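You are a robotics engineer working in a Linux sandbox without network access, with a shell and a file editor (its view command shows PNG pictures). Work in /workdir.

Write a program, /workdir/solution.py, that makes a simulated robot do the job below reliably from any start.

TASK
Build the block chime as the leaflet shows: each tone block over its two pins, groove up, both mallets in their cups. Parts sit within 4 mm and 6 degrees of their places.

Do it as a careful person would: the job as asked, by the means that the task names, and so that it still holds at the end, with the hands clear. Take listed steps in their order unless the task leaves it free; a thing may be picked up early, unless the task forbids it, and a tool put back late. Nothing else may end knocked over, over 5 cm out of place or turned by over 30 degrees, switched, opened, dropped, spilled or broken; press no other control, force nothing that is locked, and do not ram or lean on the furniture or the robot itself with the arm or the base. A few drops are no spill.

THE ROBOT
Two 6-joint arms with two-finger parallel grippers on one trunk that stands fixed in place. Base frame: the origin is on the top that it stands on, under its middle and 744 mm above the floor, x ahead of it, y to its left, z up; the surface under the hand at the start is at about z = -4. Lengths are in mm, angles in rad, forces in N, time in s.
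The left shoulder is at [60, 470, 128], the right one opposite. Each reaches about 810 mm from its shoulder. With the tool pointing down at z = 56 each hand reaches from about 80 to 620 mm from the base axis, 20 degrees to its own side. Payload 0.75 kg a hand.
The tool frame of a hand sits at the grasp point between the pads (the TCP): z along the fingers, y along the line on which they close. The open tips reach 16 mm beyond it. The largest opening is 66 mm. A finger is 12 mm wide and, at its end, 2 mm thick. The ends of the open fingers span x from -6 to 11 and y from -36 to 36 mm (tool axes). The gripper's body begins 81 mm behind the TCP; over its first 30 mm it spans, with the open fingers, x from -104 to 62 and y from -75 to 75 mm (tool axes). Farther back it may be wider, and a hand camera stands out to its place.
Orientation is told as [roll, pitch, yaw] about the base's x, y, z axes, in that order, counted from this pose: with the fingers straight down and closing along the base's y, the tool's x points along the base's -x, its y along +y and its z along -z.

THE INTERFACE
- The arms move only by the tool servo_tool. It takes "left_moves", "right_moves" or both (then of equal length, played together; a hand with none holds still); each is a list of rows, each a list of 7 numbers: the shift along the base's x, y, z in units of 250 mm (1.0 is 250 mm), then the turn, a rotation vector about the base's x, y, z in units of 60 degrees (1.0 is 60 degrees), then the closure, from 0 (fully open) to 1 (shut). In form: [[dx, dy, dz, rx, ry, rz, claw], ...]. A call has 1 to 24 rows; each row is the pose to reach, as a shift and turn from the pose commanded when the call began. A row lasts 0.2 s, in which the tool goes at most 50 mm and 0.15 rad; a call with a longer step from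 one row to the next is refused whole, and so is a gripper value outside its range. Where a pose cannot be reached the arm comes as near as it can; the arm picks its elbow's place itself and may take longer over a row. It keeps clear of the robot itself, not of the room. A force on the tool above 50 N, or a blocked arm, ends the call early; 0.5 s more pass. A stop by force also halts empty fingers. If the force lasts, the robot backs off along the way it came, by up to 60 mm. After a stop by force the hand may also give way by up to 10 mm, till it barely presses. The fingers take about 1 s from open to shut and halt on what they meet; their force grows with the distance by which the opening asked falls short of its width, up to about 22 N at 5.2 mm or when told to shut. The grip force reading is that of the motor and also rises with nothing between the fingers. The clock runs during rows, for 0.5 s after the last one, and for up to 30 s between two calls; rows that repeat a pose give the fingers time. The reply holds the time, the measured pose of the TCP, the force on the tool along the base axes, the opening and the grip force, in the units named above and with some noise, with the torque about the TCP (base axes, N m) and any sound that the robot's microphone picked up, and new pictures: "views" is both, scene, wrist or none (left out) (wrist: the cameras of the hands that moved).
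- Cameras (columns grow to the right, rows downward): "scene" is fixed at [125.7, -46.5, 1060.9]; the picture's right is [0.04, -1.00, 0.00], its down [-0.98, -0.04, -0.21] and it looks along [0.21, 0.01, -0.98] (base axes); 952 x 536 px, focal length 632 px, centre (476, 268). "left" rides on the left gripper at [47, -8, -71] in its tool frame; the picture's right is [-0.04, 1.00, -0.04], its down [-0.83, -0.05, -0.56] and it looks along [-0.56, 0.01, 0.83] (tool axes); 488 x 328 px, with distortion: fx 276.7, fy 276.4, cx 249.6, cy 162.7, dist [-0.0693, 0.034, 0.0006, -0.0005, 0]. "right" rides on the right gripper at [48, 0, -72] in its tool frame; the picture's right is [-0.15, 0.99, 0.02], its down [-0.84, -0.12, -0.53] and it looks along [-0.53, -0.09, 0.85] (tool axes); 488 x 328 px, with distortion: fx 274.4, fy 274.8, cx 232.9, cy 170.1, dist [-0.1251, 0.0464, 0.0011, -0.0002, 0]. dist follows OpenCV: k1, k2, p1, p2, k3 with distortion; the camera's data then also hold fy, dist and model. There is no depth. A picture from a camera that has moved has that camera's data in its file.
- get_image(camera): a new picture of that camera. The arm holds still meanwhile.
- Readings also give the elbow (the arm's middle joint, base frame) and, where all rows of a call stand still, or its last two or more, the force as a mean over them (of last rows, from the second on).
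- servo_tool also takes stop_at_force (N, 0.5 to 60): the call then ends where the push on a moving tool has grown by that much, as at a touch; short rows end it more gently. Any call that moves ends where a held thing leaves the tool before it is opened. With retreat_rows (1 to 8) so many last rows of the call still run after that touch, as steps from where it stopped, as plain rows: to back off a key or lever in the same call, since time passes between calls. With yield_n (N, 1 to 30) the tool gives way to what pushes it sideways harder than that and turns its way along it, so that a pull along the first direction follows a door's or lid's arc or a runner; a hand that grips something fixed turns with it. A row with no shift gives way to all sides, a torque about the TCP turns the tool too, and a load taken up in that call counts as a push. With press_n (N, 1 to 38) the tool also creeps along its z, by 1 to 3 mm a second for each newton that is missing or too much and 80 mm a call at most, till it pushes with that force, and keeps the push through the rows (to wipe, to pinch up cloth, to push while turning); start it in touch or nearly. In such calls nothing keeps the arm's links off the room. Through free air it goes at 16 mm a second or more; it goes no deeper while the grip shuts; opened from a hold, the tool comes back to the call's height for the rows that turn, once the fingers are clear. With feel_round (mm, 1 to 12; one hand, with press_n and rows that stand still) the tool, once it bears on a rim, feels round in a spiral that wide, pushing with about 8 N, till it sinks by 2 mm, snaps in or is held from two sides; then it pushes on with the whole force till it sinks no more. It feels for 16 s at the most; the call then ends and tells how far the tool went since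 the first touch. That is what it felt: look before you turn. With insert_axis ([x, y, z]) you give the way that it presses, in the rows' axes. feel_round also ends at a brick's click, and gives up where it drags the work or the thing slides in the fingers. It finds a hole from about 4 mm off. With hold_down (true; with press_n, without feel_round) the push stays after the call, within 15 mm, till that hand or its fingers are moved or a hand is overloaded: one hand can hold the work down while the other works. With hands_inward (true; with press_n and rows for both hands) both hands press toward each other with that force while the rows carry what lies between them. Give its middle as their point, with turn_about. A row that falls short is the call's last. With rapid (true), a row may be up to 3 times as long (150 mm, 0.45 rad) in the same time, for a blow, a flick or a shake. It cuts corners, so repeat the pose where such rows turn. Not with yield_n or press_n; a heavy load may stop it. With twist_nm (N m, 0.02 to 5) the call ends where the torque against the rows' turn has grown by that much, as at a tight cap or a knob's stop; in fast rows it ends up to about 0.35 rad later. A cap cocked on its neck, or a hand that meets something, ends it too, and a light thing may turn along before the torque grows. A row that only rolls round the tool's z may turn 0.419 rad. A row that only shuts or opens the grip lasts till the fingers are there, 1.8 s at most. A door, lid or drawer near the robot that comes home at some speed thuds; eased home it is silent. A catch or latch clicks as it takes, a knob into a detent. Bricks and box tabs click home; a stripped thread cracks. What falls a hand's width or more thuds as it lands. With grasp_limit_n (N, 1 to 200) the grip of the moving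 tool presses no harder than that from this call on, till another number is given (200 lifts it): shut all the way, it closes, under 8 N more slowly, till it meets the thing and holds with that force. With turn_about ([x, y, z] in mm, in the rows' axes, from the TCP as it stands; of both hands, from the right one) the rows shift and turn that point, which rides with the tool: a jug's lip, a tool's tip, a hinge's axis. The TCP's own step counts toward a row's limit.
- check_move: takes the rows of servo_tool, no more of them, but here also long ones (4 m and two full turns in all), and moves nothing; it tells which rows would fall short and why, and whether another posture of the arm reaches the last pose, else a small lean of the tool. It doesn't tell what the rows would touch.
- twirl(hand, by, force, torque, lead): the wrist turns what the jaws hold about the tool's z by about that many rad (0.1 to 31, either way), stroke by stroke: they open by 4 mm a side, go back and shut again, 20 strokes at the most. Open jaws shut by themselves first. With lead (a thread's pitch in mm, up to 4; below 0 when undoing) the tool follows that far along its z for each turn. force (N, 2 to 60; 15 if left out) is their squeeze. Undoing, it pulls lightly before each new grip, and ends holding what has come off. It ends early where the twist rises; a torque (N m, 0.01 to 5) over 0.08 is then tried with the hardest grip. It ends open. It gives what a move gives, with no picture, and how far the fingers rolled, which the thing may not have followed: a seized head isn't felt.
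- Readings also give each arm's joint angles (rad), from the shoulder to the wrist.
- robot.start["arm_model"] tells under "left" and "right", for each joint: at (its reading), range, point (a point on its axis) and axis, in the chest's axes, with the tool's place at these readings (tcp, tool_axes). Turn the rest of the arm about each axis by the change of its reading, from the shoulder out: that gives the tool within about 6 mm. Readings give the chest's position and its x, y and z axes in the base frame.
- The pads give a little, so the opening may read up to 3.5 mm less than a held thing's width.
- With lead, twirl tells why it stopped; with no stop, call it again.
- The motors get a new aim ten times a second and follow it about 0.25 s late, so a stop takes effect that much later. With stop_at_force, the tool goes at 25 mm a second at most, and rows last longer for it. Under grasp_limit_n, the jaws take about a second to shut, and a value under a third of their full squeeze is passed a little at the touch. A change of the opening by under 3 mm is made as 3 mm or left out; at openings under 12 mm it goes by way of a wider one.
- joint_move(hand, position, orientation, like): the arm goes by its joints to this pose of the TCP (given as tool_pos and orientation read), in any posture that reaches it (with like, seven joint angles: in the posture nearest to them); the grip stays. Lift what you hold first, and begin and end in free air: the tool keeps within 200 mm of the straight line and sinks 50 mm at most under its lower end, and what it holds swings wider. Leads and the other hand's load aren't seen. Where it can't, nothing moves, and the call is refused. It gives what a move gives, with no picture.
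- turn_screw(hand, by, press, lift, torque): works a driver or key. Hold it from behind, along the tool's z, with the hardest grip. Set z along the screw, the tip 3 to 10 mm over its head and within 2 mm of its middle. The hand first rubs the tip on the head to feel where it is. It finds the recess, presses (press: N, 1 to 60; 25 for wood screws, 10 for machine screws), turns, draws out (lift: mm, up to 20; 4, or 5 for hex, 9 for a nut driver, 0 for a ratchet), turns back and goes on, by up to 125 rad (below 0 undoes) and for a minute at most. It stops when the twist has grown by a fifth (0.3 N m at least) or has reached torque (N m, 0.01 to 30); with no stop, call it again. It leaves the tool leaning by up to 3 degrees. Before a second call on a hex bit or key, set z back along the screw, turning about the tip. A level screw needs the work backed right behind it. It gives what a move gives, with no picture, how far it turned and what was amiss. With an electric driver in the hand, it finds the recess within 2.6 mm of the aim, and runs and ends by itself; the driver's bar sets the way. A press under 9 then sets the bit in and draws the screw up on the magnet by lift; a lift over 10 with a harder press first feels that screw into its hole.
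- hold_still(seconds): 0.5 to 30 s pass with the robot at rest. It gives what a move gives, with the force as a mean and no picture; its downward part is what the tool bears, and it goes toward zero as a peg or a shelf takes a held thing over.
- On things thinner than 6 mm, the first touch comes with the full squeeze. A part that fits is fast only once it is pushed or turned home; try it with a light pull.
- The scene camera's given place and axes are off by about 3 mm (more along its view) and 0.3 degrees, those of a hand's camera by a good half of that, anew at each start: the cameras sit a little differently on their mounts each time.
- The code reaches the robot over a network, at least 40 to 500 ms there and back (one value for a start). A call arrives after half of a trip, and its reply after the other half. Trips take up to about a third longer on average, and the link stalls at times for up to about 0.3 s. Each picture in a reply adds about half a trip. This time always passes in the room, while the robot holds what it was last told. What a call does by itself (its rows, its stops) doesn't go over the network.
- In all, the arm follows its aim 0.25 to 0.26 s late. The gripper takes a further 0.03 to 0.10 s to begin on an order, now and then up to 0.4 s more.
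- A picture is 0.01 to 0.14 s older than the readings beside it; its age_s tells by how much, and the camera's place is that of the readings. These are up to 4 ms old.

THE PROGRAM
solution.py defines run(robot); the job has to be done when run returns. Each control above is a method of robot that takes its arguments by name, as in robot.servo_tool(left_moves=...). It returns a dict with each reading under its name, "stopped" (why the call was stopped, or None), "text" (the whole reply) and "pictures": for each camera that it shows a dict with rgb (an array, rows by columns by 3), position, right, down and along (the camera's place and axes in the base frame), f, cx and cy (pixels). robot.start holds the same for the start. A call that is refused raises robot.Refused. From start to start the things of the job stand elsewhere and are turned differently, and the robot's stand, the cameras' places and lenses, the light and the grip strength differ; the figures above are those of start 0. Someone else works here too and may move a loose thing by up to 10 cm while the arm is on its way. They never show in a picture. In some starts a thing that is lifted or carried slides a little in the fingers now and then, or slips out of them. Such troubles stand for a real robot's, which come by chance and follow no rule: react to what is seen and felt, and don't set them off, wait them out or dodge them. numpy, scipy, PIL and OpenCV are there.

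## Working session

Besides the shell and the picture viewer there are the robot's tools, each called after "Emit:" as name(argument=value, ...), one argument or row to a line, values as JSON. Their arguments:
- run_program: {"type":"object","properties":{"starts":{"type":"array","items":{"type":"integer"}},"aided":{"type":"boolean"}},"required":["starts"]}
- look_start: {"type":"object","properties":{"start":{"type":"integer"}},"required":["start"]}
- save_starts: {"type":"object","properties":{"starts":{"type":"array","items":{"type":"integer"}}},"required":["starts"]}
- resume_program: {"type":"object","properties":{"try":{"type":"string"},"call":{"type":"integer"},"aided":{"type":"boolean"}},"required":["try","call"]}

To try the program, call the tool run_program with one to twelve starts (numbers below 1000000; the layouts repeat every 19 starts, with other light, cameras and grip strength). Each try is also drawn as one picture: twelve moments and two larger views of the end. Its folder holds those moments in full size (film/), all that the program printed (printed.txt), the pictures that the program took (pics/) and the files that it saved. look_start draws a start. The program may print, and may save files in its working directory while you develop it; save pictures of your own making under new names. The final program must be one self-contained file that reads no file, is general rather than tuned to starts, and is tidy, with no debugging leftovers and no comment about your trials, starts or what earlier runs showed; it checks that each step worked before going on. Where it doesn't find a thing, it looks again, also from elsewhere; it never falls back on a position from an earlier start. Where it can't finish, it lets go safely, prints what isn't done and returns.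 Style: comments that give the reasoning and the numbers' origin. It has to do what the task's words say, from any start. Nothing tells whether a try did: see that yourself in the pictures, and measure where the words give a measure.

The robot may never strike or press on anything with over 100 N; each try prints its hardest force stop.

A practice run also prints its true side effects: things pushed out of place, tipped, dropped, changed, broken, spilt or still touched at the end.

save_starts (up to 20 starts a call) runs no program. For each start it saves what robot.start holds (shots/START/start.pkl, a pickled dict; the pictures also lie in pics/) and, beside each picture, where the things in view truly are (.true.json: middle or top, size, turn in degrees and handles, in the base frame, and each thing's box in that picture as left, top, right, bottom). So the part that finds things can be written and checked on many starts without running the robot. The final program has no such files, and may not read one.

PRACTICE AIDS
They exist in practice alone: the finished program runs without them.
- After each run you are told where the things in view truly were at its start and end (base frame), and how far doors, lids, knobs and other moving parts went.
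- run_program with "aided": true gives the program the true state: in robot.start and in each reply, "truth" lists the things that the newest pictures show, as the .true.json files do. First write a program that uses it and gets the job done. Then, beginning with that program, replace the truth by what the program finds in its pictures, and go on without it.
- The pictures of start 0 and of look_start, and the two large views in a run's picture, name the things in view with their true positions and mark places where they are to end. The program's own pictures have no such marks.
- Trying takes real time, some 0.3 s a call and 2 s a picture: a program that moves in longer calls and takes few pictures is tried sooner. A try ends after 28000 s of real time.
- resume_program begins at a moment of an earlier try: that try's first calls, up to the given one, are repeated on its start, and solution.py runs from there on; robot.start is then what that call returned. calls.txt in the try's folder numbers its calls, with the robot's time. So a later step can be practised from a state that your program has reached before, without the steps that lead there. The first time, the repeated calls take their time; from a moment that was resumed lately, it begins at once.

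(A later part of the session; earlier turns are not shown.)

```bash
cd /workdir; N=48 ./rep 024 'SABOT|PLACED|RELAY|side \(' | cut -c1-84 | sed 's/ block//; s/SETBACK the/SB/'
```

```text
== 024_start4 8 placed; Not done: orange, yellow block, green block, blue bloc
[111] PLACED second rail (477.5,-99.1,15.2 y84.4 t0.1) [0.3 0.5 0.19 0.58 0.48 0.29]
[125] SABOTAGE first rail seat
[130] SETBACK dropped on purpose first rail
[143] side (333.1,-99.5,9.8 y-78.3 t90.0) 176/202
[143] side (314.8,-103.3,9.8 y101.7 t90.0) 100/123
[147] TURN first rail right 3.45 (140.0,120.0,0.0 y0.0 t0.0)
[250] PLACED first rail (368.7,-102.7,15.2 y98.7 t0.1) [ 0.81 -0.47 0.04 0.32 -0.55 
[269] SABOTAGE red side
[308] SETBACK dropped on purpose red
[321] side (198.1,-72.2,12.8 y-0.0 t90.0) 121/130
[321] side (198.1,-89.7,12.8 y180.0 t90.0) 90/92
[329] TURN red left 0.39 (180.0,120.0,0.0 y30.0 t0.0)
[445] PLACED red (419.5,-3.8,36.0 y1.8 t0.1) [-0.29 -0.8 -0.03 -0.29 -0.71 -0.
[458] SABOTAGE orange flip
[562] SETBACK dropped on purpose orange
[576] TURN orange right 0.13 (172.4,44.4,12.8 y60.0 t90.0)
[641] side (170.4,45.6,13.0 y59.8 t90.0) 123/130
[641] side (185.6,36.8,13.0 y-120.2 t90.0) 92/92
[649] TURN orange right 0.59 (220.0,-20.0,0.0 y60.0 t0.0)
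[753] PLACED orange (420.6,-43.0,36.2 y2.0 t0.3) [-0.21 -0.82 0.58 -0.22 -0.3 
[775] SABOTAGE yellow seat
[781] SETBACK dropped on purpose yellow
[872] TURN orange right 1.26 (212.4,-15.6,12.8 y60.0 t90.0)
[887] SETBACK a finger met something beside the orange
[893] pushed 332 483 [-0.51 -2.38 -0. -0. 0. 0.03]
[948] side (425.0,-57.7,51.7 y1.5 t89.4) 36/115![0.22, 0.51]
[948] side (425.5,-75.2,51.9 y-178.5 t90.6) 63/79![1.0, 0.14]
[952] TURN yellow right 12.01 (220.0,-20.0,0.0 y60.0 t0.0)
[952] SB yellow is not where the right hand can take it
[961] side (428.9,-73.8,46.7 y-178.3 t89.2) 78/78
[961] side (428.4,-56.3,47.0 y1.7 t90.8) 80/114
[965] TURN yellow right 17.86 (220.0,-20.0,0.0 y60.0 t0.0)
[979] SETBACK a finger met something beside the yellow
[986] pushed 391 535 [ 1.6 2.42 -0. -0. -0. -0.13]
[986] side (429.0,-73.7,46.5 y-178.4 t89.3) 79/79
[986] side (428.5,-56.2,46.7 y1.6 t90.7) 80/115
[990] TURN yellow right 16.34 (220.0,-20.0,0.0 y60.0 t0.0)
[990] SB yellow is not where the right hand can take it
[1051] PLACED second rail (476.7,-101.2,14.8 y84.7 t0.2) [ 0.51 -1.13 0.1 -0.23 -1.0
[1083] RELAY red (220.0,-20.0,0.0 y60.0 t0.0) 8.74 8.71 6.06
[1166] MISSED red False
[1186] PLACED red (420.2,-4.5,40.8 y0.9 t0.5) [ 0.3 -0.09 4.54 0.3 -0.14 4.99]
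[1186] SB red is not seen in its place
[1347] MISSED red True
[1373] PLACED red (422.0,-3.0,47.6 y2.1 t1.8) [ 1.41 0.5 9.52 1.27 3.15 13.71]
[1373] SB red is not seen in its place
[1435] MISSED red True
[1452] MISSED red True
== 024_start9 4 placed; Not done: yellow, green block, blue block, purple bloc
[84] SB base was not found
[167] PLACED first rail (441.8,-109.9,17.4 y106.3 t0.2) [-0.06 -0.1 0.5 0.22 -0.02 -
[184] SABOTAGE second rail seat
[189] SETBACK dropped on purpose second rail
[207] SB second rail is not seen in the fingers
[242] side (262.2,-125.3,10.7 y94.2 t90.0) 84/98[0.65, 1.0]
[242] side (282.6,-123.8,10.7 y-85.8 t90.0) 152/182
[262] TURN second rail right 1.23 (180.0,20.0,0.0 y60.0 t0.0)
[277] SB right arm stopped in row 4 (right hand): the held thing left the t
[296] side (250.4,-126.2,10.7 y92.2 t90.0) 70/97[0.52, 1.0]
[296] side (270.9,-125.4,10.7 y-87.8 t90.0) 135/169
[300] TURN second rail right 0.21 (180.0,20.0,0.0 y60.0 t0.0)
[396] PLACED second rail (320.4,-126.9,17.1 y92.7 t0.3) [1.2 0.49 0.67 0.9 0.48 0.23
[409] SABOTAGE red side
[450] SETBACK dropped on purpose red
[463] side (211.6,1.7,13.7 y90.4 t90.0) 80/80
[463] side (230.7,1.9,13.7 y-89.6 t90.0) 81/118[0.65, 0.84]
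[468] TURN red left 0.57 (160.0,-40.0,0.0 y90.0 t0.0)
[598] PLACED red (395.1,-223.5,40.7 y9.8 t0.2) [-1.33 -0.51 0.37 -1.38 -0.24 0
[602] RELAY orange (220.0,-20.0,0.0 y90.0 t0.0) 35.82 0.23 0.18
[649] SABOTAGE orange flip
[755] SETBACK dropped on purpose orange
[769] TURN orange left 0.17 (150.4,-40.0,14.0 y90.0 t90.0)
[844] side (151.8,-40.6,13.7 y88.9 t90.0) 92/92
[844] side (171.0,-41.0,13.7 y-91.1 t90.0) 92/130
[855] SB right arm found no way
[860] side (152.4,-40.5,12.9 y88.9 t89.4) 82/82
[860] side (171.5,-40.9,13.1 y-91.1 t90.6) 82/120[0.65, 0.84]
[872] TURN orange left 0.55 (220.0,40.0,0.0 y90.0 t0.0)
[981] PLACED orange (387.6,-181.5,40.7 y9.9 t0.1) [-1.02 -0.8 0.53 -1.09 -0.39
[996] SABOTAGE yellow seat
[1002] SETBACK dropped on purpose yellow
[1015] RELAY yellow (220.0,-20.0,0.0 y90.0 t0.0) 8.29 10.31 0.19
[1040] SB yellow is not seen clearly enough to take it
[1046] RELAY yellow (220.0,-20.0,0.0 y90.0 t0.0) 8.29 10.31 0.19
[1071] SB yellow is not seen clearly enough to take it
[1077] RELAY yellow (220.0,-20.0,0.0 y90.0 t0.0) 8.29 9.39 0.19
[1106] SB yellow is not seen clearly enough to take it
[1112] RELAY yellow (220.0,-20.0,0.0 y90.0 t0.0) 8.29 10.25 0.19
[1137] SB yellow is not seen clearly enough to take it
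[1143] RELAY yellow (220.0,-20.0,0.0 y90.0 t0.0) 8.29 9.85 0.19
[1172] SB yellow is not seen clearly enough to take it
```

```bash
cd /workdir && ls && wc -l src/* && cat src/d_job.py
```

```text
build.py
calls.py
dev.py
e1.py
e2.py
e3.py
ed.py
final.py
geo.py
kin.py
lg
lib0.py
mont.py
o1.txt
o2.txt
old
pics
plot.py
rep
replay.py
runs
s_drop.py
scenes.py
shots
solution.py
src
start0
t1.py
t2.py
t3.py
t4.py
t5.py
t_find.py
t_mv.py
t_plan.py
t_play.py
t_seek.py
v
viz.py
x_env.py
zoom.py
  300 src/a_parts.py
  524 src/b_see.py
  233 src/c_arm.py
  784 src/d_job.py
   67 src/z_dbg.py
 1908 total
# ----------------------------------------------------------------------------- the job

CRUISE = 200.0      # height of an empty hand on long ways: over the mallets (155 mm at most)
CARRY = 75.0        # height of a carried part's foot: just over the pins of the built chime
HANDOVER = shift(300, 0, 180)       # in free air, midway between the arms
MOST_STEPS = 30     # ten parts, and room for setbacks

Plan = namedtuple("Plan", "cost arm part grasp width opening goal")
NO_PLAN = Plan(np.inf, *[None] * 6)


class Builder:
    def __init__(self, robot):
        self.robot, self.world = robot, World()
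        self.arms = [Arm(robot, side, self.world) for side in ("right", "left")]
        self.robot_boxes = [(shift(z=40), np.array([55, 55, 40])),      # the mast and its foot
                            (shift(z=300), np.array([30, 30, 300]))]
        self.robot_boxes += [(shift(*arm.shoulder[:2], 80), np.array([50, 50, 80]))
                             for arm in self.arms]
        self.leaflets = []
        self.doubted = set()        # parts whose place no hand's picture bears out just now
        self.disturbed = set()      # parts that may have come to lie in any way
        self.snags = []             # places where a finger met something unforeseen

    # ---- where things belong

    def point(self, part, x, y, z):
        return apply(self.world.value[part], np.array([x, y, z]) * self.world.scale)

    def seats(self, part):
        """The poses in which such a part is in place."""
        if isinstance(part, Rail):
            return [spanning(*[self.point(BASE, *c, BOARD_TOP) for c in pair]) for pair in DOWELS]
        if isinstance(part, Mallet):
            return [shift(*self.point(BASE, *c, BOARD_TOP + STICK_LENGTH)) for c in CUPS]
        # The rails have play on their dowels, so a block goes by where their pins really are.
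        pins = [self.point(rail, *c, FELT_TOP) for rail in RAILS for c in PINS
                if rail in self.world.known]
        ends = [self.point(BASE, 40 * part.index - 115, y, BOARD_TOP + FELT_TOP)
                for y in part.feet[:, 0]]
        return [spanning(*[next((pin for pin in pins if norm(pin - end) < 5), end) for end in ends])]

    def sits_in(self, part, seat):
        """Whether the part was last seen there, well within the task's 4 mm and 6 degrees."""
        if part not in self.world.known:
            return False
        pose, feet = self.world.value[part], part.feet * self.world.scale
        if isinstance(part, Mallet):    # a ball that stays over the cup has its stick in it
            miss = offset(pose, seat)
            return norm(miss[:2]) < 11 and abs(miss[2]) < 5
        miss = min(norm(apply(pose, feet) - apply(seat, feet[::way]), axis=1).max()
                   for way in (1, -1))
        return miss < 3 and pose[2, 2] > np.cos(6 * DEG)

    def chime(self):
        """The base and the parts that sit in their places on it."""
        if BASE not in self.world.known:
            return []
        return [BASE] + [part for part in PARTS[1:]
                         if any(self.sits_in(part, seat) for seat in self.seats(part))]

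    def open_places(self):
        """The places still to fill, in the leaflet's order: the parts that would do, and the
        number of the seat.  Of two like seats the far one comes first, to work back from it."""
        places, chime = [], self.chime()
        for group in [RAILS] + [[block] for block in BLOCKS] + [MALLETS]:
            seats = self.seats(group[0])
            for i in np.argsort([-norm(seat[:3, 3] - self.arms[0].shoulder) for seat in seats]):
                if not any(self.sits_in(part, seats[i]) for part in group):
                    places.append(([part for part in group if part not in chime], i))
        return places

    # ---- moving about

    def boxes(self, parts):
        scale = self.world.scale
        return [(self.world.value[part] @ shift(*np.multiply(middle, scale)),
                 np.multiply(half, scale)) for part in parts for middle, half in part.boxes]

    def other(self, arm):
        return self.arms[1 - self.arms.index(arm)]

    def obstacles(self, arm, but):
        """What an arm must keep clear of.  The other hand makes way unless it holds a part."""
        others = [part for part in self.world.known if part is not but]
        hand = self.other(arm).boxes() if self.other(arm).part else []
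        return self.robot_boxes + self.leaflets + self.boxes(others) + hand

    def hull(self, arm):
        """Points on the hand and on what it holds, in the tool's frame."""
        points = [GRIPPER, *finger_points(max(arm.gap, arm.opening))]
        if arm.part:
            points += [apply(arm.hold, skin(*box) * self.world.scale) for box in arm.part.boxes]
        return np.vstack(points)

    def ways(self, arm, goal):
        """Paths to a pose: first the lowest and shortest that keep well clear of everything
        known, then the tighter ones."""
        start, hull, boxes = arm.pose(), self.hull(arm), self.obstacles(arm, arm.part)
        ends = [(pose[:3, 3], clearance(apply(pose, hull), boxes)) for pose in (start, goal)]

        def spare_room(path):
            # 12 mm are wanted, or less close to an end that is itself in a tight spot.
            return min(clearance(apply(pose, hull), boxes)
                       - min([12] + [room - 1 + 0.05 * norm(pose[:2, 3] - at[:2]) for at, room in ends])
                       for pose in path)

        def routes():
            floor = max(start[2, 3], goal[2, 3])
            if norm(offset(goal, start)[:2]) < 120:
                yield [goal]
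            else:
                hanging = goal[2, 3] - apply(goal, hull)[:, 2].min()
                floor = max(floor, CARRY + hanging if arm.part else CRUISE)
            for rise, detour in itertools.product((0, 25, 60, 100, 150), (0, -50, 50, -100, 100)):
                up, over = (arm.drawn_in(shift(z=floor + rise - pose[2, 3]) @ pose, 0.45)
                            for pose in (start, goal))
                crossing = arm.swing(up, over)
                middle = [shift(x=detour) @ crossing[len(crossing) // 2]] if detour else []
                yield [up, *middle, over, goal]

        tight = []
        for corners in routes():
            path = []
            for a, b in zip([start] + corners, corners):    # a pause keeps each corner square
                path += [arm.drawn_in(pose) for pose in arm.swing(a, b) + [b]]
            room = spare_room(path)
            DBG.routes[id(path)] = 'room', room, 'ends', ends[0][1], ends[1][1], len(corners), corners[0][2, 3]  #DBG
            if room >= 0:
                yield path
            else:
                tight.append((round(-room), path))
        yield from (path for _, path in sorted(tight, key=lambda entry: entry[0]))

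    def travel(self, arm, *goals):
        """Go to the first of these poses that the arm can get to."""
        for goal in goals:
            for path in itertools.islice(self.ways(arm, goal), 3):
                if arm.allows(path):
                    DBG.log('  travel', arm.side, DBG.P(goal @ DOWN), *DBG.routes[id(path)])  #DBG
                    return arm.follow(path)
        raise Setback(f"the {arm.side} arm found no way")

    def stand_off(self, arm, pose, back, up):
        """Go above and behind a tool pose, from where the camera sees what is at that pose."""
        hull, boxes = self.hull(arm), self.obstacles(arm, arm.part)
        behind = pose[:2, 0] / norm(pose[:2, 0])
        options = [arm.drawn_in(shift(*behind * distance) @ withdrawn(pose, up + rise), 0.45)
                   for rise in (0, 30, 60, 100) for distance in dict.fromkeys([back, back / 2, 0])]
        self.travel(arm, *sorted(options, key=lambda option: (
            not arm.reaches(option), -clearance(apply(option, hull), boxes, 14))))

    def park(self, arm):
        """High up on the arm's own side, out of the other arm's way and the scene camera's."""
        spot = shift(330, 500, 280) if arm.side == "left" else shift(280, -680, 280) @ turn(z=-0.7)
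        if norm(offset(spot @ DOWN, arm.pose())[:3]) > 30:
            arm.spread_fingers()
            self.travel(arm, spot @ DOWN)

    def make_way_for(self, arm):
        self.park(self.other(arm))

    # ---- looking

    def look(self, arm):
        """Take a picture with a hand and learn from it, also how its load sits in the fingers.
        Gives the picture and the parts that it bears out."""
        world, picture = self.world, arm.picture()
        world.shake()
        DBG.snap(self)  #DBG
        if arm.part:
            self.find_in_hand(arm, picture)
        chime = [part for part in self.chime() if part is not arm.part]
        sightings = world.observe(picture, chime)
        if arm.part:
            DBG.old = arm.hold  #DBG
            arm.hold = (world.value[arm.side, "mount"] @ inv(world.camera(picture))
                        @ world.value[arm.part])
        DBG.look(self, arm, picture, sightings)  #DBG
        seen = {part for part, sighting in sightings.items() if sighting.confirmed}
        # Far, slanting views are too poor to cast doubt on anything.
        near = {part: sighting for part, sighting in sightings.items()
                if norm(offset(world.value[part], world.camera(picture))[:3]) < 420}
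        self.doubted |= {part for part, sighting in near.items() if sighting.refuted}
        if sum(0.4 * near[part].count - near[part].hits for part in chime if part in near) > 2:
            self.doubted.add(BASE)
        self.doubted -= seen
        if BLOCKS[0] in chime:      # the rails are in shadow then, but the blocks vouch for them
            self.doubted -= set(RAILS)
        return picture, seen

    def find_in_hand(self, arm, picture):
        """The pads fix the load sideways, but it may slide or swivel between them, and a bar
        that is held askew may turn flat to them."""
        world, part, tool = self.world, arm.part, arm.pose()
        sigma = spread((3, 1, 3), 2 if part in MALLETS else (0.5 + 30 * abs(arm.hold[1, 2]), 2, 1))

        def sighting_of(hold):
            world.suppose(picture, part, tool @ hold, sigma, tool)
            return world.match(picture, [part])[2][part]

        sighting = sighting_of(arm.hold)
        if not sighting.confirmed or sighting.share < 0.6:
            DBG.log('   in hand?', DBG.S(sighting))  #DBG
            slid = [shift(x, 0, z) @ turn(y=swivel * DEG) @ arm.hold for x, z, swivel
                    in itertools.product((0, -12, 12), (0, 8), (0, -8, 8, -18, 18))]
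            sighting = sighting_of(max(slid, key=lambda hold: sighting_of(hold).evidence))
            DBG.log('   in hand:', DBG.S(sighting))  #DBG
        if sighting.hits < 15 or sighting.share < 0.6:
            world.suppose(picture, part, tool @ arm.hold, sigma, tool)
            raise Setback(f"the {part.name} is not seen in the fingers")

    def scene(self):
        return Picture("scene", self.robot.get_image(camera="scene")["pictures"]["scene"])

    def overview(self):
        """A scene picture, with the empty hands out of the way."""
        for arm in self.arms:
            if not arm.part:
                self.park(arm)
        return self.scene()

    def missing(self, parts):
        return [part for part in parts if part in self.doubted or part not in self.world.known]

    def seek_afresh(self, part):
        """Have the next survey search for a part, beginning at its last place."""
        self.world.forget(part)
        self.doubted.add(part)

    def guesses(self, picture, part):
        """Where the picture may show a part: near its last place, or wherever it looks like it."""
        world = self.world
        if part in world.known and picture.camera != "scene":
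            yield world.value[part], spread((6, 6, 3), 2)
        yield from likely_poses(picture, world.camera(picture), part, world.scale,
                                part in self.disturbed)

    def seek(self, picture, parts):
        """Search a picture for those of the parts that are missing.  Gives leads, each a part
        and a spot: what the picture shows only in part, or only from the distant scene camera."""
        world, chime, leads = self.world, self.chime(), []
        accounted_for = set(world.known) - self.doubted

        def search(part, guesses, along=()):
            group = [part, *along]
            taken = self.boxes(accounted_for.difference(group))
            found, spots = world.search(picture, part, guesses, taken, along)
            leads.extend((BASE if along else part, spot) for spot in spots)
            if found:
                accounted_for.update(group)
                self.doubted.difference_update(group)
                if picture.camera == "scene":
                    self.doubted.update(group)
                    world.loosen_together(group, 2, 1)

        if BASE in self.missing(parts) and len(chime) > 1:
            # The board is partly covered, so go by the bar that was put on last.
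            top = [part for part in chime if part not in MALLETS][-1]
            places = likely_places(picture, world.camera(picture), top,
                                   shift(z=world.value[top][2, 3]), world.scale)
            search(top, [(pose @ turn(z=way), spread(4, 3))
                         for pose in [world.value[top]] + places for way in (0, np.pi)],
                   [part for part in chime if part is not top])
        for part in self.missing(parts):
            search(part, self.guesses(picture, part))
        return leads

    def gaze(self, arm, spot, yaw=0.0, lean=(0.0, 0.0)):
        """Look at a spot of the table.  The yaw counts from the arm's direction; a spot near
        the shoulder is looked at more from the side."""
        self.make_way_for(arm)
        arm.spread_fingers()
        for more in (0, 1, -1, 2, -2):
            view = (shift(*spot[:2]) @ turn(z=bearing(spot[:2] - arm.shoulder[:2]) + yaw + more)
                    @ shift(-80) @ turn(*lean) @ shift(z=215) @ DOWN)
            if norm(view[:2, 3] - arm.shoulder[:2]) > 170 and abs(yaw + more) < 2.2:
                break
        self.stand_off(arm, view, 0, 0)
        return self.look(arm)[0]

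    def calibrate(self, arm, part):
        """Views of one part from several sides show how far the arm's readings are off."""
        if not arm.calibrated:
            for yaw, lean in [(0, (0, 0)), (-1.1, (0.3, 0)), (0, (0, -0.3)), (1.1, (-0.3, 0))]:
                self.seek(self.gaze(arm, self.world.value[part][:2, 3], yaw, lean), [part])
< truncated lines 335-529 >
...alue[part]), 'cost', plan[0], 'grasp', DBG.P(grasp @ DOWN), 'open', plan.opening)  #DBG
            arm.spread_fingers()
            self.stand_off(arm, world.value[part] @ grasp, 50, 40 if part in MALLETS else 120)
            if part in self.look(arm)[1]:
                arm.opening = plan.opening
                self.travel(arm, withdrawn(world.value[part] @ grasp, 32))
                if part in self.look(arm)[1]:
                    break
            if not giver.part:
                self.doubted.add(part)
                self.survey([part])
        else:
            raise Setback(f"the {part.name} is not seen clearly enough to take it")

        tool = world.value[part] @ grasp
        self.settle(arm, withdrawn(tool, 20), [(-30, 0, FINGERTIP), (30, 0, FINGERTIP)], 1.2)
        self.disturbed.add(part)
        for height in (7, 0):
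            if arm.move(withdrawn(tool, height), touching=True)[2] < -4.5:
                self.snags.append(tool[:3, 3])
                raise Setback(f"a finger met something beside the {part.name}")
        arm.grip(0)
        if not arm.grips(plan.width):
            raise Setback(f"the fingers did not close on the {part.name}")
        arm.part, arm.source, arm.width = part, world.value[part], plan.width
        arm.hold = inv(arm.pose()) @ arm.source
        DBG.log('  gap', arm.gap, plan.width)  #DBG
        if giver.part:
            arm.source = plan.goal
            self.release(giver)
            self.park(giver)
        arm.move(shift(z=part.depth * world.scale + 10) @ tool)
        if part not in MALLETS:     # a stick's end cannot be told from its dark holder
            self.look(arm)
        return plan.goal

    def release(self, arm):
        """Open just enough not to push a neighbour, and rise clear."""
        part, tool = arm.part, arm.pose()
        arm.part = None
        sideways = 6 if part in MALLETS else 1.5        # a mallet comes to lean in its cup
        self.world.loosen(part, spread((sideways, sideways, 2), 1))
        self.world.value[part] = tool @ arm.hold
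        arm.grip(arm.gap + 8)
        arm.follow([arm.drawn_in(withdrawn(tool, height)) for height in (8, 16, 28, 45)])

    def check(self, arm, part, tool):
        """Look at a part that was let go at this tool pose."""
        arm.spread_fingers()
        self.doubted.add(part)
        if tool[2, 2] > -np.cos(33 * DEG):
            tool = levelled(tool)
        for back, up in ((20, 60), (70, 60)) if part in MALLETS else ((50, 110), (-10, 90)):
            self.stand_off(arm, tool, back, up)
            self.look(arm)

    def lay_down(self, arm, spot):
        """Set the held bar down in that pose."""
        part = arm.part
        self.travel(arm, shift(z=40) @ spot @ inv(arm.hold))
        with suppress(Setback):     # unseen, it goes down as it last sat in the fingers
            self.look(arm)
        tool = spot @ inv(arm.hold)
        tool = shift(z=max(0, 2 - apply(tool, GRIPPER)[:, 2].min())) @ tool
        self.settle(arm, shift(z=20) @ tool, [(0, 0, 0)], 1.5)
        for height in (12, 5, -0.5):
            if arm.move(shift(z=height) @ tool, touching=True)[2] < -5:
                break       # it rests on something
        self.release(arm)
        self.check(arm, part, tool)

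    def lay_mallet_down(self, arm, spots):
        """Set the stick's end on the table aslant, and lead the ball down in an arc about it;
        the ball turns between the pads."""
        length, boxes = STICK_LENGTH * self.world.scale, self.obstacles(arm, arm.part)
        grasp = turn(y=-30 * DEG) @ DOWN @ shift(*-arm.hold[:3, 3])
        slants = np.linspace(min(np.arccos((grasp @ arm.hold)[2, 2]), 84 * DEG), 84 * DEG, 16)
        arc = [shift(length * (0.5 - np.sin(slant)), 0, length * np.cos(slant) + 3) @ grasp
               for slant in slants]
        spot = min(spots, key=lambda at: self.awkwardness(arm, at @ arc[-1], 30, 130, boxes) // 4)
        self.travel(arm, shift(z=25) @ spot @ arc[0])
        arm.follow([spot @ pose for pose in arc], touching=True)
        self.seek_afresh(arm.part)
        self.release(arm)

    def put_aside(self, arm):
        """Free a hand: its load goes back to where it lay, or else to a bare spot."""
        self.make_way_for(arm)
        part, boxes = arm.part, self.obstacles(arm, arm.part)
        bulk = apply(arm.source, np.vstack([skin(*box) for box in part.boxes]) * self.world.scale)
        if part not in MALLETS and bulk[:, 2].mean() < 20 and clearance(bulk, boxes) > 4:
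            return self.lay_down(arm, arm.source)
        spots = [spot @ turn(z=way) for spot in self.free_spots(part, [arm]) for way in (0, np.pi)]
        if part in MALLETS:
            return self.lay_mallet_down(arm, spots)
        lie = (turn(z=-bearing(arm.source[:, 0]))
               @ shift(*-arm.source[:2, 3], -bulk[:, 2].min()) @ arm.source)
        self.lay_down(arm, min(spots, key=lambda spot: self.awkwardness(
            arm, spot @ lie @ inv(arm.hold), arm.gap + 8, 30, boxes) // 4) @ lie)

    def turn_over(self, part):
        """Roll a fallen bar by a quarter turn: one hand holds it out, rolled about half of the
        way, and the other takes it by its other two faces and lays it down."""
        face = 90 if self.world.value[part][2, 2] < -0.7 else 0       # the roll it is to end with
        if not face:
            self.tell_side(part)
        pose, scale = self.world.value[part], self.world.scale
        offer = min((self.plan([arm], part, pose,
                               HANDOVER @ turn(z=way) @ resting(part, face + 40, scale))
                     for arm, way in zip(self.arms, (np.pi, 0))), key=lambda plan: plan.cost)
        if not offer.arm:
            raise Setback(f"no hand can turn the {part.name} over")
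        giver, taker = offer.arm, self.other(offer.arm)
        self.calibrate(taker, BASE)
        spot = min((spot @ resting(part, face, scale) for spot in self.free_spots(part, self.arms)),
                   key=lambda spot: self.plan([taker], part, offer.goal, spot).cost // 4)
        DBG.log('TURN', part.name, giver.side, offer.cost, DBG.P(spot))  #DBG
        offered = self.pick(giver, part, offer.goal)
        self.travel(giver, offered @ inv(giver.hold))
        self.look(giver)
        self.lay_down(taker, self.pick(taker, part, spot))
        self.seek_afresh(part)      # only a search weighs one face against another

    def fit(self, arm, number, planned):
        """Lower the held part into its seat, and let go once it is seen to be in."""
        world, part = self.world, arm.part
        depth, feet = part.depth * world.scale, part.feet * world.scale

        def seat():
            pose = self.seats(part)[number]
            angle = offset(planned, pose)[5]
            return pose @ turn(z=angle if part in MALLETS else np.pi * round(angle / np.pi))

        def tool(height):
            return shift(z=height) @ seat() @ inv(arm.hold)

        def look():
            """Where the part's feet are, counted from their seats."""
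            self.look(arm)
            miss = apply(world.value[part], feet) - apply(seat(), feet)
            DBG.log('   feet', (miss - (0, 0, depth)).ravel())  #DBG
            return miss

        # The base may be moved while the hand is on its way.
        back, up = (-15, 30) if part in MALLETS else (0.85 * part.half[0], 55)
        for sure in (False, True):
            self.make_way_for(arm)
            self.stand_off(arm, tool(depth), back, up)
            look()
            if sure or BASE not in self.doubted:
                self.travel(arm, tool(depth + 14))
                look()
            if sure or BASE not in self.doubted:
                break
            self.survey([BASE])
            if self.missing([BASE]) or np.isinf(
                    self.awkwardness(arm, tool(0), arm.gap + 8, depth, self.obstacles(arm, part))):
                raise Setback("the base has been moved")

        # Should it not go in where it seems right, try a millimetre to each side.
        for aside in [(0, 0)] + list(itertools.product((0, 1.2, -1.2), repeat=2)):
            trial = shift(*seat()[:2, :2] @ aside)
            for _ in range(3):
                settled = self.settle(arm, trial @ tool(depth + 3), apply(arm.hold, feet),
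                                      0.8 if part in MALLETS else 0.55)
                # So close to the cup, a stick's end would be mistaken for the bore's rim.
                if (settled if part in MALLETS
                        else norm(look()[:, :2] - trial[:2, 3], axis=1).max() < 0.8):
                    break
            # The arm gives way by 1 mm for 4 N, so this presses gently if it finds no hole.
            for heights in [(1, -1, -3, -6), (-8, -9.5)]:
                arm.follow([trial @ tool(depth + height) for height in heights], touching=True)
                DBG.log('  probe F', arm.force)  #DBG
                self.jostle(part)
                miss = look()
                entered = miss[:, 2].max() < depth - 3 and abs(miss[:, :2]).max() < 6
                if entered or miss[:, 2].max() > depth - 0.5:
                    break
            height = miss[:, 2].min()
            if entered:
                height = depth - 12 - arm.move(tool(depth - 12), touching=True)[2]
                if height < depth - 7.5:
                    break
            DBG.log('MISSED', part.name, entered)  #DBG
            arm.move(shift(z=14 + depth - height) @ arm.pose())
            look()
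        else:
            raise Setback(f"the {part.name} does not go in")
        for height in np.arange(0, height - 1, 8)[::-1]:
            if arm.move(tool(height), touching=True)[2] < -4:
                break
        self.jostle(part)
        let_go = arm.pose()
        self.release(arm)
        self.check(arm, part, let_go)
        DBG.log('PLACED', part.name, DBG.P(world.value[part]), (apply(world.value[part], feet) - apply(seat(), feet)).ravel(), self.sits_in(part, seat()))  #DBG
        if self.missing([part]) or not self.sits_in(part, seat()):
            raise Setback(f"the {part.name} is not seen in its place")

    def jostle(self, part):
        """After a touch the base may have slid, and what sits on it have shifted in its play."""
        chime = [other for other in self.chime() if other is not part]
        self.world.loosen_together(chime, 0.7, 0.2)
        for other in chime[1:]:
            self.world.loosen(other, spread((0.3, 0.3, 0.05), (0.1, 0.02, 0.15)))

    def install(self, parts, number):
        """Bring one of these parts to that seat, by way of the table if no one grasp will do."""
        world = self.world
        parts = [part for part in parts if part in self.disturbed] or parts     # may be in the way
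        for part in parts:
            if part not in MALLETS and world.value[part][2, 2] < abs(world.value[part][2, 1]):
                return self.turn_over(part)
        goal = self.seats(parts[0])[number]
        plan = min((self.plan(self.arms, part, world.value[part], goal) for part in parts),
                   key=lambda plan: plan.cost)
        part = plan.part or parts[0]
        if plan.cost > (25 if part in MALLETS else 6):
            for spot in self.free_spots(part, self.arms):
                if part in MALLETS:
                    spot = spot @ shift(STICK_LENGTH / 2, 0, BALL_RADIUS + 1) @ turn(y=90 * DEG)
                onward = self.plan(self.arms, part, spot, goal)
                if onward.cost < plan.cost - 2:
                    first = self.plan(self.arms, part, world.value[part], spot)
                    if first.arm:
                        DBG.log('RELAY', part.name, DBG.P(spot), plan.cost, first.cost, onward.cost)  #DBG
                        self.lay_down(first.arm, self.pick(first.arm, part, spot))
                        plan = onward
                        break
        if not plan.arm:
            raise Setback(f"no hand can bring the {part.name} to its place")
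        self.fit(plan.arm, number, self.pick(plan.arm, part, goal))

    def back_off(self):
        """After a setback, open the empty hands and raise both."""
        for arm in self.arms:
            if arm.part and not arm.grips(arm.width):    # it fell, from about here
                self.world.value[arm.part] = arm.pose() @ arm.hold
                self.seek_afresh(arm.part)
                arm.part = None
            with suppress(Setback):
                if not arm.part:
                    arm.grip(max(arm.opening, arm.gap + 8))
                if arm.pose()[2, 3] < CRUISE:
                    arm.move(arm.drawn_in(shift(z=50) @ arm.pose()))

    def get_bearings(self):
        """Find the leaflets and the base.  The base gives the kit's scale, without which
        the blocks cannot be told apart by their lengths."""
        picture = self.overview()
        self.leaflets = find_leaflets(picture, self.world.camera(picture))
        self.survey([BASE])
        if self.missing([BASE]):
            raise Setback("the base was not found")
        self.calibrate(self.arms[0], BASE)

    def advance(self):
        """Fill the next open place.  False once a last look finds none."""
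        for arm in self.arms:
            if arm.part:
                self.put_aside(arm)
        if not self.arms[0].calibrated:
            self.get_bearings()
        self.survey(PARTS)
        if self.missing([BASE]):
            raise Setback("the base was not found")
        if not self.open_places():
            for yaw in (-0.7, 0.7):
                self.gaze(self.arms[0], self.world.value[BASE][:2, 3], yaw)
            self.survey(PARTS)
        parts, number = (self.open_places() + [([], None)])[0]
        self.disturbed.update(self.missing(PARTS))
        for part in self.missing(self.chime() + parts):
            raise Setback(f"the {part.name} was not found")
        if parts:
            self.install(parts, number)
        return bool(parts)

    def build(self):
        setbacks = []
        for _ in range(MOST_STEPS):
            try:
                if not self.advance():
                    break
            except (Setback, self.robot.Refused) as why:
                DBG.log('SETBACK', why)  #DBG
                setbacks.append(str(why))
                self.back_off()
                if setbacks.count(str(why)) == 5:       # this trouble will not go away
                    break
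        for arm in sorted(self.arms, key=lambda arm: not arm.part):
            with suppress(Setback, self.robot.Refused):
                if arm.part:
                    self.put_aside(arm)
                self.park(arm)
        undone = [part.name for part in PARTS if part not in self.chime() or self.missing([part])]
        if undone:
            print(f"Not done: {', '.join(undone)}.  Last trouble: {(['none'] + setbacks)[-1]}.")
        else:
            print("The chime is built.")


def run(robot):
    Builder(robot).build()
```

```bash
cd /workdir && sed -n 275,535p src/d_job.py
```

```text
            view = (shift(*spot[:2]) @ turn(z=bearing(spot[:2] - arm.shoulder[:2]) + yaw + more)
                    @ shift(-80) @ turn(*lean) @ shift(z=215) @ DOWN)
            if norm(view[:2, 3] - arm.shoulder[:2]) > 170 and abs(yaw + more) < 2.2:
                break
        self.stand_off(arm, view, 0, 0)
        return self.look(arm)[0]

    def calibrate(self, arm, part):
        """Views of one part from several sides show how far the arm's readings are off."""
        if not arm.calibrated:
            for yaw, lean in [(0, (0, 0)), (-1.1, (0.3, 0)), (0, (0, -0.3)), (1.1, (-0.3, 0))]:
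                self.seek(self.gaze(arm, self.world.value[part][:2, 3], yaw, lean), [part])
            arm.calibrated = True

    def looker(self, spot):
        """The arm to look at a spot with: the right one, unless it is too far to the left."""
        return self.arms[int(norm(spot - self.arms[0].shoulder[:2]) > 700 and spot[1] > 0)]

    def tell_side(self, bar):
        """From above, a bar on its side looks much the same either way round.  A slanting
        view across it shows where its groove or its pins are."""
        world, spot = self.world, self.world.value[bar][:2, 3]
        arm = self.looker(spot)
        yaw = (bearing(world.value[bar][:, 0]) - bearing(spot - arm.shoulder[:2])) % np.pi
        picture = self.gaze(arm, spot, yaw - np.pi / 2, (0, -0.3))

        def evidence(pose):
            world.suppose(picture, bar, pose, spread(2, 1))
            sighting = world.match(picture, [bar])[2][bar]
            DBG.log('   side', DBG.P(pose), DBG.S(sighting))  #DBG
            return sighting.evidence

        reverse = shift(z=2 * bar.half[2] * world.scale) @ turn(y=np.pi)
        world.value[bar] = max([world.value[bar], world.value[bar] @ reverse], key=evidence)

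    def survey(self, parts):
        """Find those of the parts that are missing: where they were last seen, with the scene
        camera, and at last with the hands' cameras all over the table."""
        world, visited = self.world, []

        def look_round(spot, wanted, yaw=0.0):
            arm = self.looker(spot)
            if not self.missing([BASE]):
                self.calibrate(arm, BASE)
            return self.seek(self.gaze(arm, spot, yaw), wanted)

        def follow_up(leads):
            while leads:
                part, spot = leads.pop()
                visits = sum(other is part and norm(spot - at) < 50 for other, at in visited)
                if self.missing([part]) and visits < 2:
                    visited.append((part, spot))
                    leads += look_round(spot, [part], 1.2 * visits)

        follow_up([(part, world.value[part][:2, 3]) for part in 2 * parts[::-1]
                   if part in self.doubted])
        for part in self.doubted - set(self.chime()):
            world.forget(part)
        if self.missing(parts):
            follow_up(2 * self.seek(self.overview(), parts)[::-1])
        for y, x in itertools.product((-300, -470, -130, 40, 210), (330, 500, 170)):
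            if self.missing(parts):
                follow_up(look_round(np.array([x, y]), parts))
            if self.missing(parts):     # the arm may have hidden it from the scene camera before
                follow_up(self.seek(self.scene(), parts))

    # ---- planning

    @staticmethod
    def ball_grasps(up, to_stand):
        """Ways to take a mallet whose frame has the vertical `up`: the cost, and the tool's
        pose in that frame.  To stand it in a cup, the camera must see the stick's end, as it
        does at leans of 0 to 8 degrees on one side of the ball and 52 to 70 on the other."""
        by_the_tips = DOWN @ shift(-1, 0, -10)      # for a ball that lies on the table
        if up[2] > 0.9:
            for yaw, lean, roll in itertools.product(range(0, 360, 30), (8, 0),
                                                     (0, -15, 15, -30, 30)):
                yield ((8 - lean + abs(roll)) / 8,
                       turn(z=yaw * DEG) @ turn(x=roll * DEG) @ turn(y=lean * DEG)
                       @ DOWN @ shift(-1, 0, -4 - abs(roll) / 8))
        elif to_stand:
            for lean, roll in itertools.product((60, 52, 70), (0, -12, 12)):
                yield ((abs(lean - 60) + abs(roll)) / 8,
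                       turn(z=bearing(up) + roll * DEG) @ turn(y=lean * DEG) @ by_the_tips)
        else:
            for yaw, lean in itertools.product(range(0, 360, 15), (0, -15, 15, -30, 30)):
                grasp = turn(*tilt_to(up)) @ turn(z=yaw * DEG) @ turn(y=lean * DEG) @ by_the_tips
                if abs(grasp[2, 1]) < 0.65:     # the stick must pass between the fingers
                    yield 10 * abs(grasp[2, 1]) + abs(lean) / 8, grasp

    def bar_grasps(self, part, up):
        """The same for a rail or block.  Leaning and rolling add reach, and like a grip off
        the middle they get round tall neighbours."""
        half = part.half * self.world.scale
        face = 90 * round(np.arctan2(-up[1], up[2]) / (90 * DEG))
        # Leaning far forward, the camera would lose sight of a block's far hole.  A rail is
        # taken midway between two pins.
        leans, places = (0, -10, 10, -18, 18, 25), (0, -0.34, 0.34, -0.68, 0.68)
        if part in BLOCKS:
            leans, places = (0, -10, 8, -18, -26, -36), places + (-0.88, 0.88)
        for way, lean, along, roll in itertools.product((0, np.pi), leans, places,
                                                        (0, -8, 8, -16, 16)):
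            tips = 4 + abs(lean) / 10 + abs(roll) / 5       # their height over the bar's underside
            yield (abs(lean) / 8 + 10 * abs(along) + abs(roll) / 2,
                   shift(z=half[2]) @ turn(x=(face + roll) * DEG) @ turn(z=way)
                   @ shift(along * half[0], 0, tips - half[2])
                   @ turn(y=lean * DEG) @ DOWN @ shift(z=-FINGERTIP))

    def awkwardness(self, arm, tool, gap, lift, boxes):
        """The cost of working at a tool pose; infinite where the hand cannot."""
        raised = shift(z=lift) @ tool
        if not (arm.reaches(tool) and arm.reaches(raised)):
            return np.inf
        fingers, gripper = apply(tool, finger_points(gap)), apply(tool, GRIPPER)
        body = min(clearance(np.vstack([gripper, *fingers[4:]]), boxes, 15), gripper[:, 2].min())
        tips = min(clearance(np.vstack(fingers[:4]), boxes, 3), fingers[..., 2].min())
        joints = arm.reading_for(raised)
        return (np.inf if body < 3 else (15 - body) / 2 + 2 * (3 - tips)
                + 8 * max(0, 0.55 - joints[2]) + 0.2 * abs(joints[5])
                + sum(8 for snag in self.snags if norm(snag - tool[:3, 3]) < 15))

    def crowding(self, arm, tool):
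        """The further cost of a tool pose close to the robot's own body, which only the robot
        can judge: none with 5 mm to spare, infinite if it would not go there."""
        cost = 0
        for box in self.robot_boxes:
            if clearance(apply(tool, GRIPPER), [box], 70) < 70:
                towards = offset(box[0], tool)[:2]
                if not arm.can_descend_to(tool):
                    return np.inf
                if not arm.can_descend_to(shift(*5 * towards / norm(towards)) @ tool):
                    cost = 8
        return cost

    def plan(self, arms, part, pose, goal):
        """The cheapest Plan for taking a part from a pose to a goal; NO_PLAN if there is none."""
        scale, obstacles = self.world.scale, {arm: self.obstacles(arm, part) for arm in arms}
        width = 2 * scale * part.half[1 if abs(pose[2, 2]) > abs(pose[2, 1]) else 2]
        lift = part.depth * scale + 10
        goals = [goal @ turn(z=angle * DEG) for angle in range(0, 360, 20 if part in MALLETS else 180)]
        grasps = (self.ball_grasps(pose[2, :3], goal[2, 2] > 0.9) if part in MALLETS
                  else self.bar_grasps(part, pose[2, :3]))
        best = NO_PLAN
        for (cost, grasp), arm in itertools.product(sorted(grasps, key=lambda way: way[0]), arms):
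            if cost >= best.cost:
                break
            tool, boxes = pose @ grasp, obstacles[arm]
            cost, opening = min((cost + tight + self.awkwardness(arm, tool, gap, lift, boxes), gap)
                                for gap, tight in ((width + 14, 0), (width + 7, 1)))
            if cost >= best.cost:
                continue
            costs = [cost + self.awkwardness(arm, g @ grasp, width + 7, lift, boxes) for g in goals]
            cost = min(costs) + (min(costs) < best.cost and self.crowding(arm, tool))
            if cost < best.cost:
                best = Plan(cost, arm, part, grasp, width, opening, goals[np.argmin(costs)])
        return best

    def free_spots(self, part, arms):
        """The best poses on bare table where these arms all reach a part."""
        picture = self.overview()
        view, shown, corner = picture.top_view(self.world.camera(picture), 0)
        view = cv2.GaussianBlur(view, (0, 0), 1)
        odd = view - np.median(view[shown], axis=0)
        rough = cv2.morphologyEx(view, cv2.MORPH_GRADIENT, np.ones((3, 3))).max(2) > 0.12
        cluttered = rough | ~shown | (abs(odd).max(2) > 0.45)
        room = skin((0, 0, 10), (max(part.half[0], 70) + 20, 40, 1), 6)
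        boxes, spots = self.obstacles(arms[0], part), []
        for x, y, yaw in itertools.product(range(120, 440, 20), range(-360, 200, 20),
                                           range(12 if part in MALLETS else 6)):
            stretch = sum(max(0, abs(norm((x, y) - arm.shoulder[:2]) - 400) - 130) for arm in arms)
            if stretch < 90:
                pose = shift(x, y) @ turn(z=yaw * np.pi / 6)
                points = apply(pose, room)
                cells = ((points[:, :2] - corner) / CELL).astype(int)
                column, row = cells.clip(0, np.array(shown.shape[::-1]) - 1).T
                spots.append((300 * cluttered[row, column].mean() + stretch / 3
                              + max(0, 220 - norm((x, y))) / 5 - clearance(points, boxes, 20), pose))
        return [pose for _, pose in sorted(spots, key=lambda spot: spot[0])[:16]]

    # ---- handling

    def settle(self, arm, goal, probes, tolerance):
        """Repeat a short move till these points of the tool's frame are where they should be."""
        for _ in range(6):
            miss = apply(goal, probes) - apply(arm.pose(), probes)
            if norm(miss[:, :2], axis=1).max() < tolerance and abs(miss[:, 2]).max() < 1.5:
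                return True
            arm.move(goal)
        if abs(miss).max() > 6:
            raise Setback(f"the {arm.side} hand does not get where it is sent")
        return False

    def pick(self, arm, part, goal):
        """Take hold of a part, where it lies or from the other hand, and lift it.  Gives the
        goal, turned to suit the grasp."""
        world, giver = self.world, self.other(arm)
        self.calibrate(arm, part)

        # It may be moved while the hand is on its way: look from afar, then from close by.
        for _ in range(4):
            if not giver.part:
                self.make_way_for(arm)
            plan = self.plan([arm], part, world.value[part], goal)
            if self.missing([part]) or not plan.arm:
                raise Setback(f"the {part.name} is not where the {arm.side} hand can take it")
            grasp = plan.grasp
            DBG.log('PICK', part.name, arm.side, DBG.P(world.value[part]), 'cost', plan[0], 'grasp', DBG.P(grasp @ DOWN), 'open', plan.opening)  #DBG
            arm.spread_fingers()
            self.stand_off(arm, world.value[part] @ grasp, 50, 40 if part in MALLETS else 120)
            if part in self.look(arm)[1]:
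                arm.opening = plan.opening
                self.travel(arm, withdrawn(world.value[part] @ grasp, 32))
                if part in self.look(arm)[1]:
                    break
            if not giver.part:
                self.doubted.add(part)
                self.survey([part])
        else:
            raise Setback(f"the {part.name} is not seen clearly enough to take it")

        tool = world.value[part] @ grasp
        self.settle(arm, withdrawn(tool, 20), [(-30, 0, FINGERTIP), (30, 0, FINGERTIP)], 1.2)
        self.disturbed.add(part)
        for height in (7, 0):
            if arm.move(withdrawn(tool, height), touching=True)[2] < -4.5:
                self.snags.append(tool[:3, 3])
                raise Setback(f"a finger met something beside the {part.name}")
        arm.grip(0)
        if not arm.grips(plan.width):
            raise Setback(f"the fingers did not close on the {part.name}")
        arm.part, arm.source, arm.width = part, world.value[part], plan.width
        arm.hold = inv(arm.pose()) @ arm.source
        DBG.log('  gap', arm.gap, plan.width)  #DBG
        if giver.part:
            arm.source = plan.goal
            self.release(giver)
            self.park(giver)
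        arm.move(shift(z=part.depth * world.scale + 10) @ tool)
        if part not in MALLETS:     # a stick's end cannot be told from its dark holder
            self.look(arm)
        return plan.goal

    def release(self, arm):
        """Open just enough not to push a neighbour, and rise clear."""
        part, tool = arm.part, arm.pose()
        arm.part = None
        sideways = 6 if part in MALLETS else 1.5        # a mallet comes to lean in its cup
        self.world.loosen(part, spread((sideways, sideways, 2), 1))
        self.world.value[part] = tool @ arm.hold
        arm.grip(arm.gap + 8)
        arm.follow([arm.drawn_in(withdrawn(tool, height)) for height in (8, 16, 28, 45)])

    def check(self, arm, part, tool):
        """Look at a part that was let go at this tool pose."""
        arm.spread_fingers()
        self.doubted.add(part)
        if tool[2, 2] > -np.cos(33 * DEG):
            tool = levelled(tool)
        for back, up in ((20, 60), (70, 60)) if part in MALLETS else ((50, 110), (-10, 90)):
            self.stand_off(arm, tool, back, up)
            self.look(arm)
```

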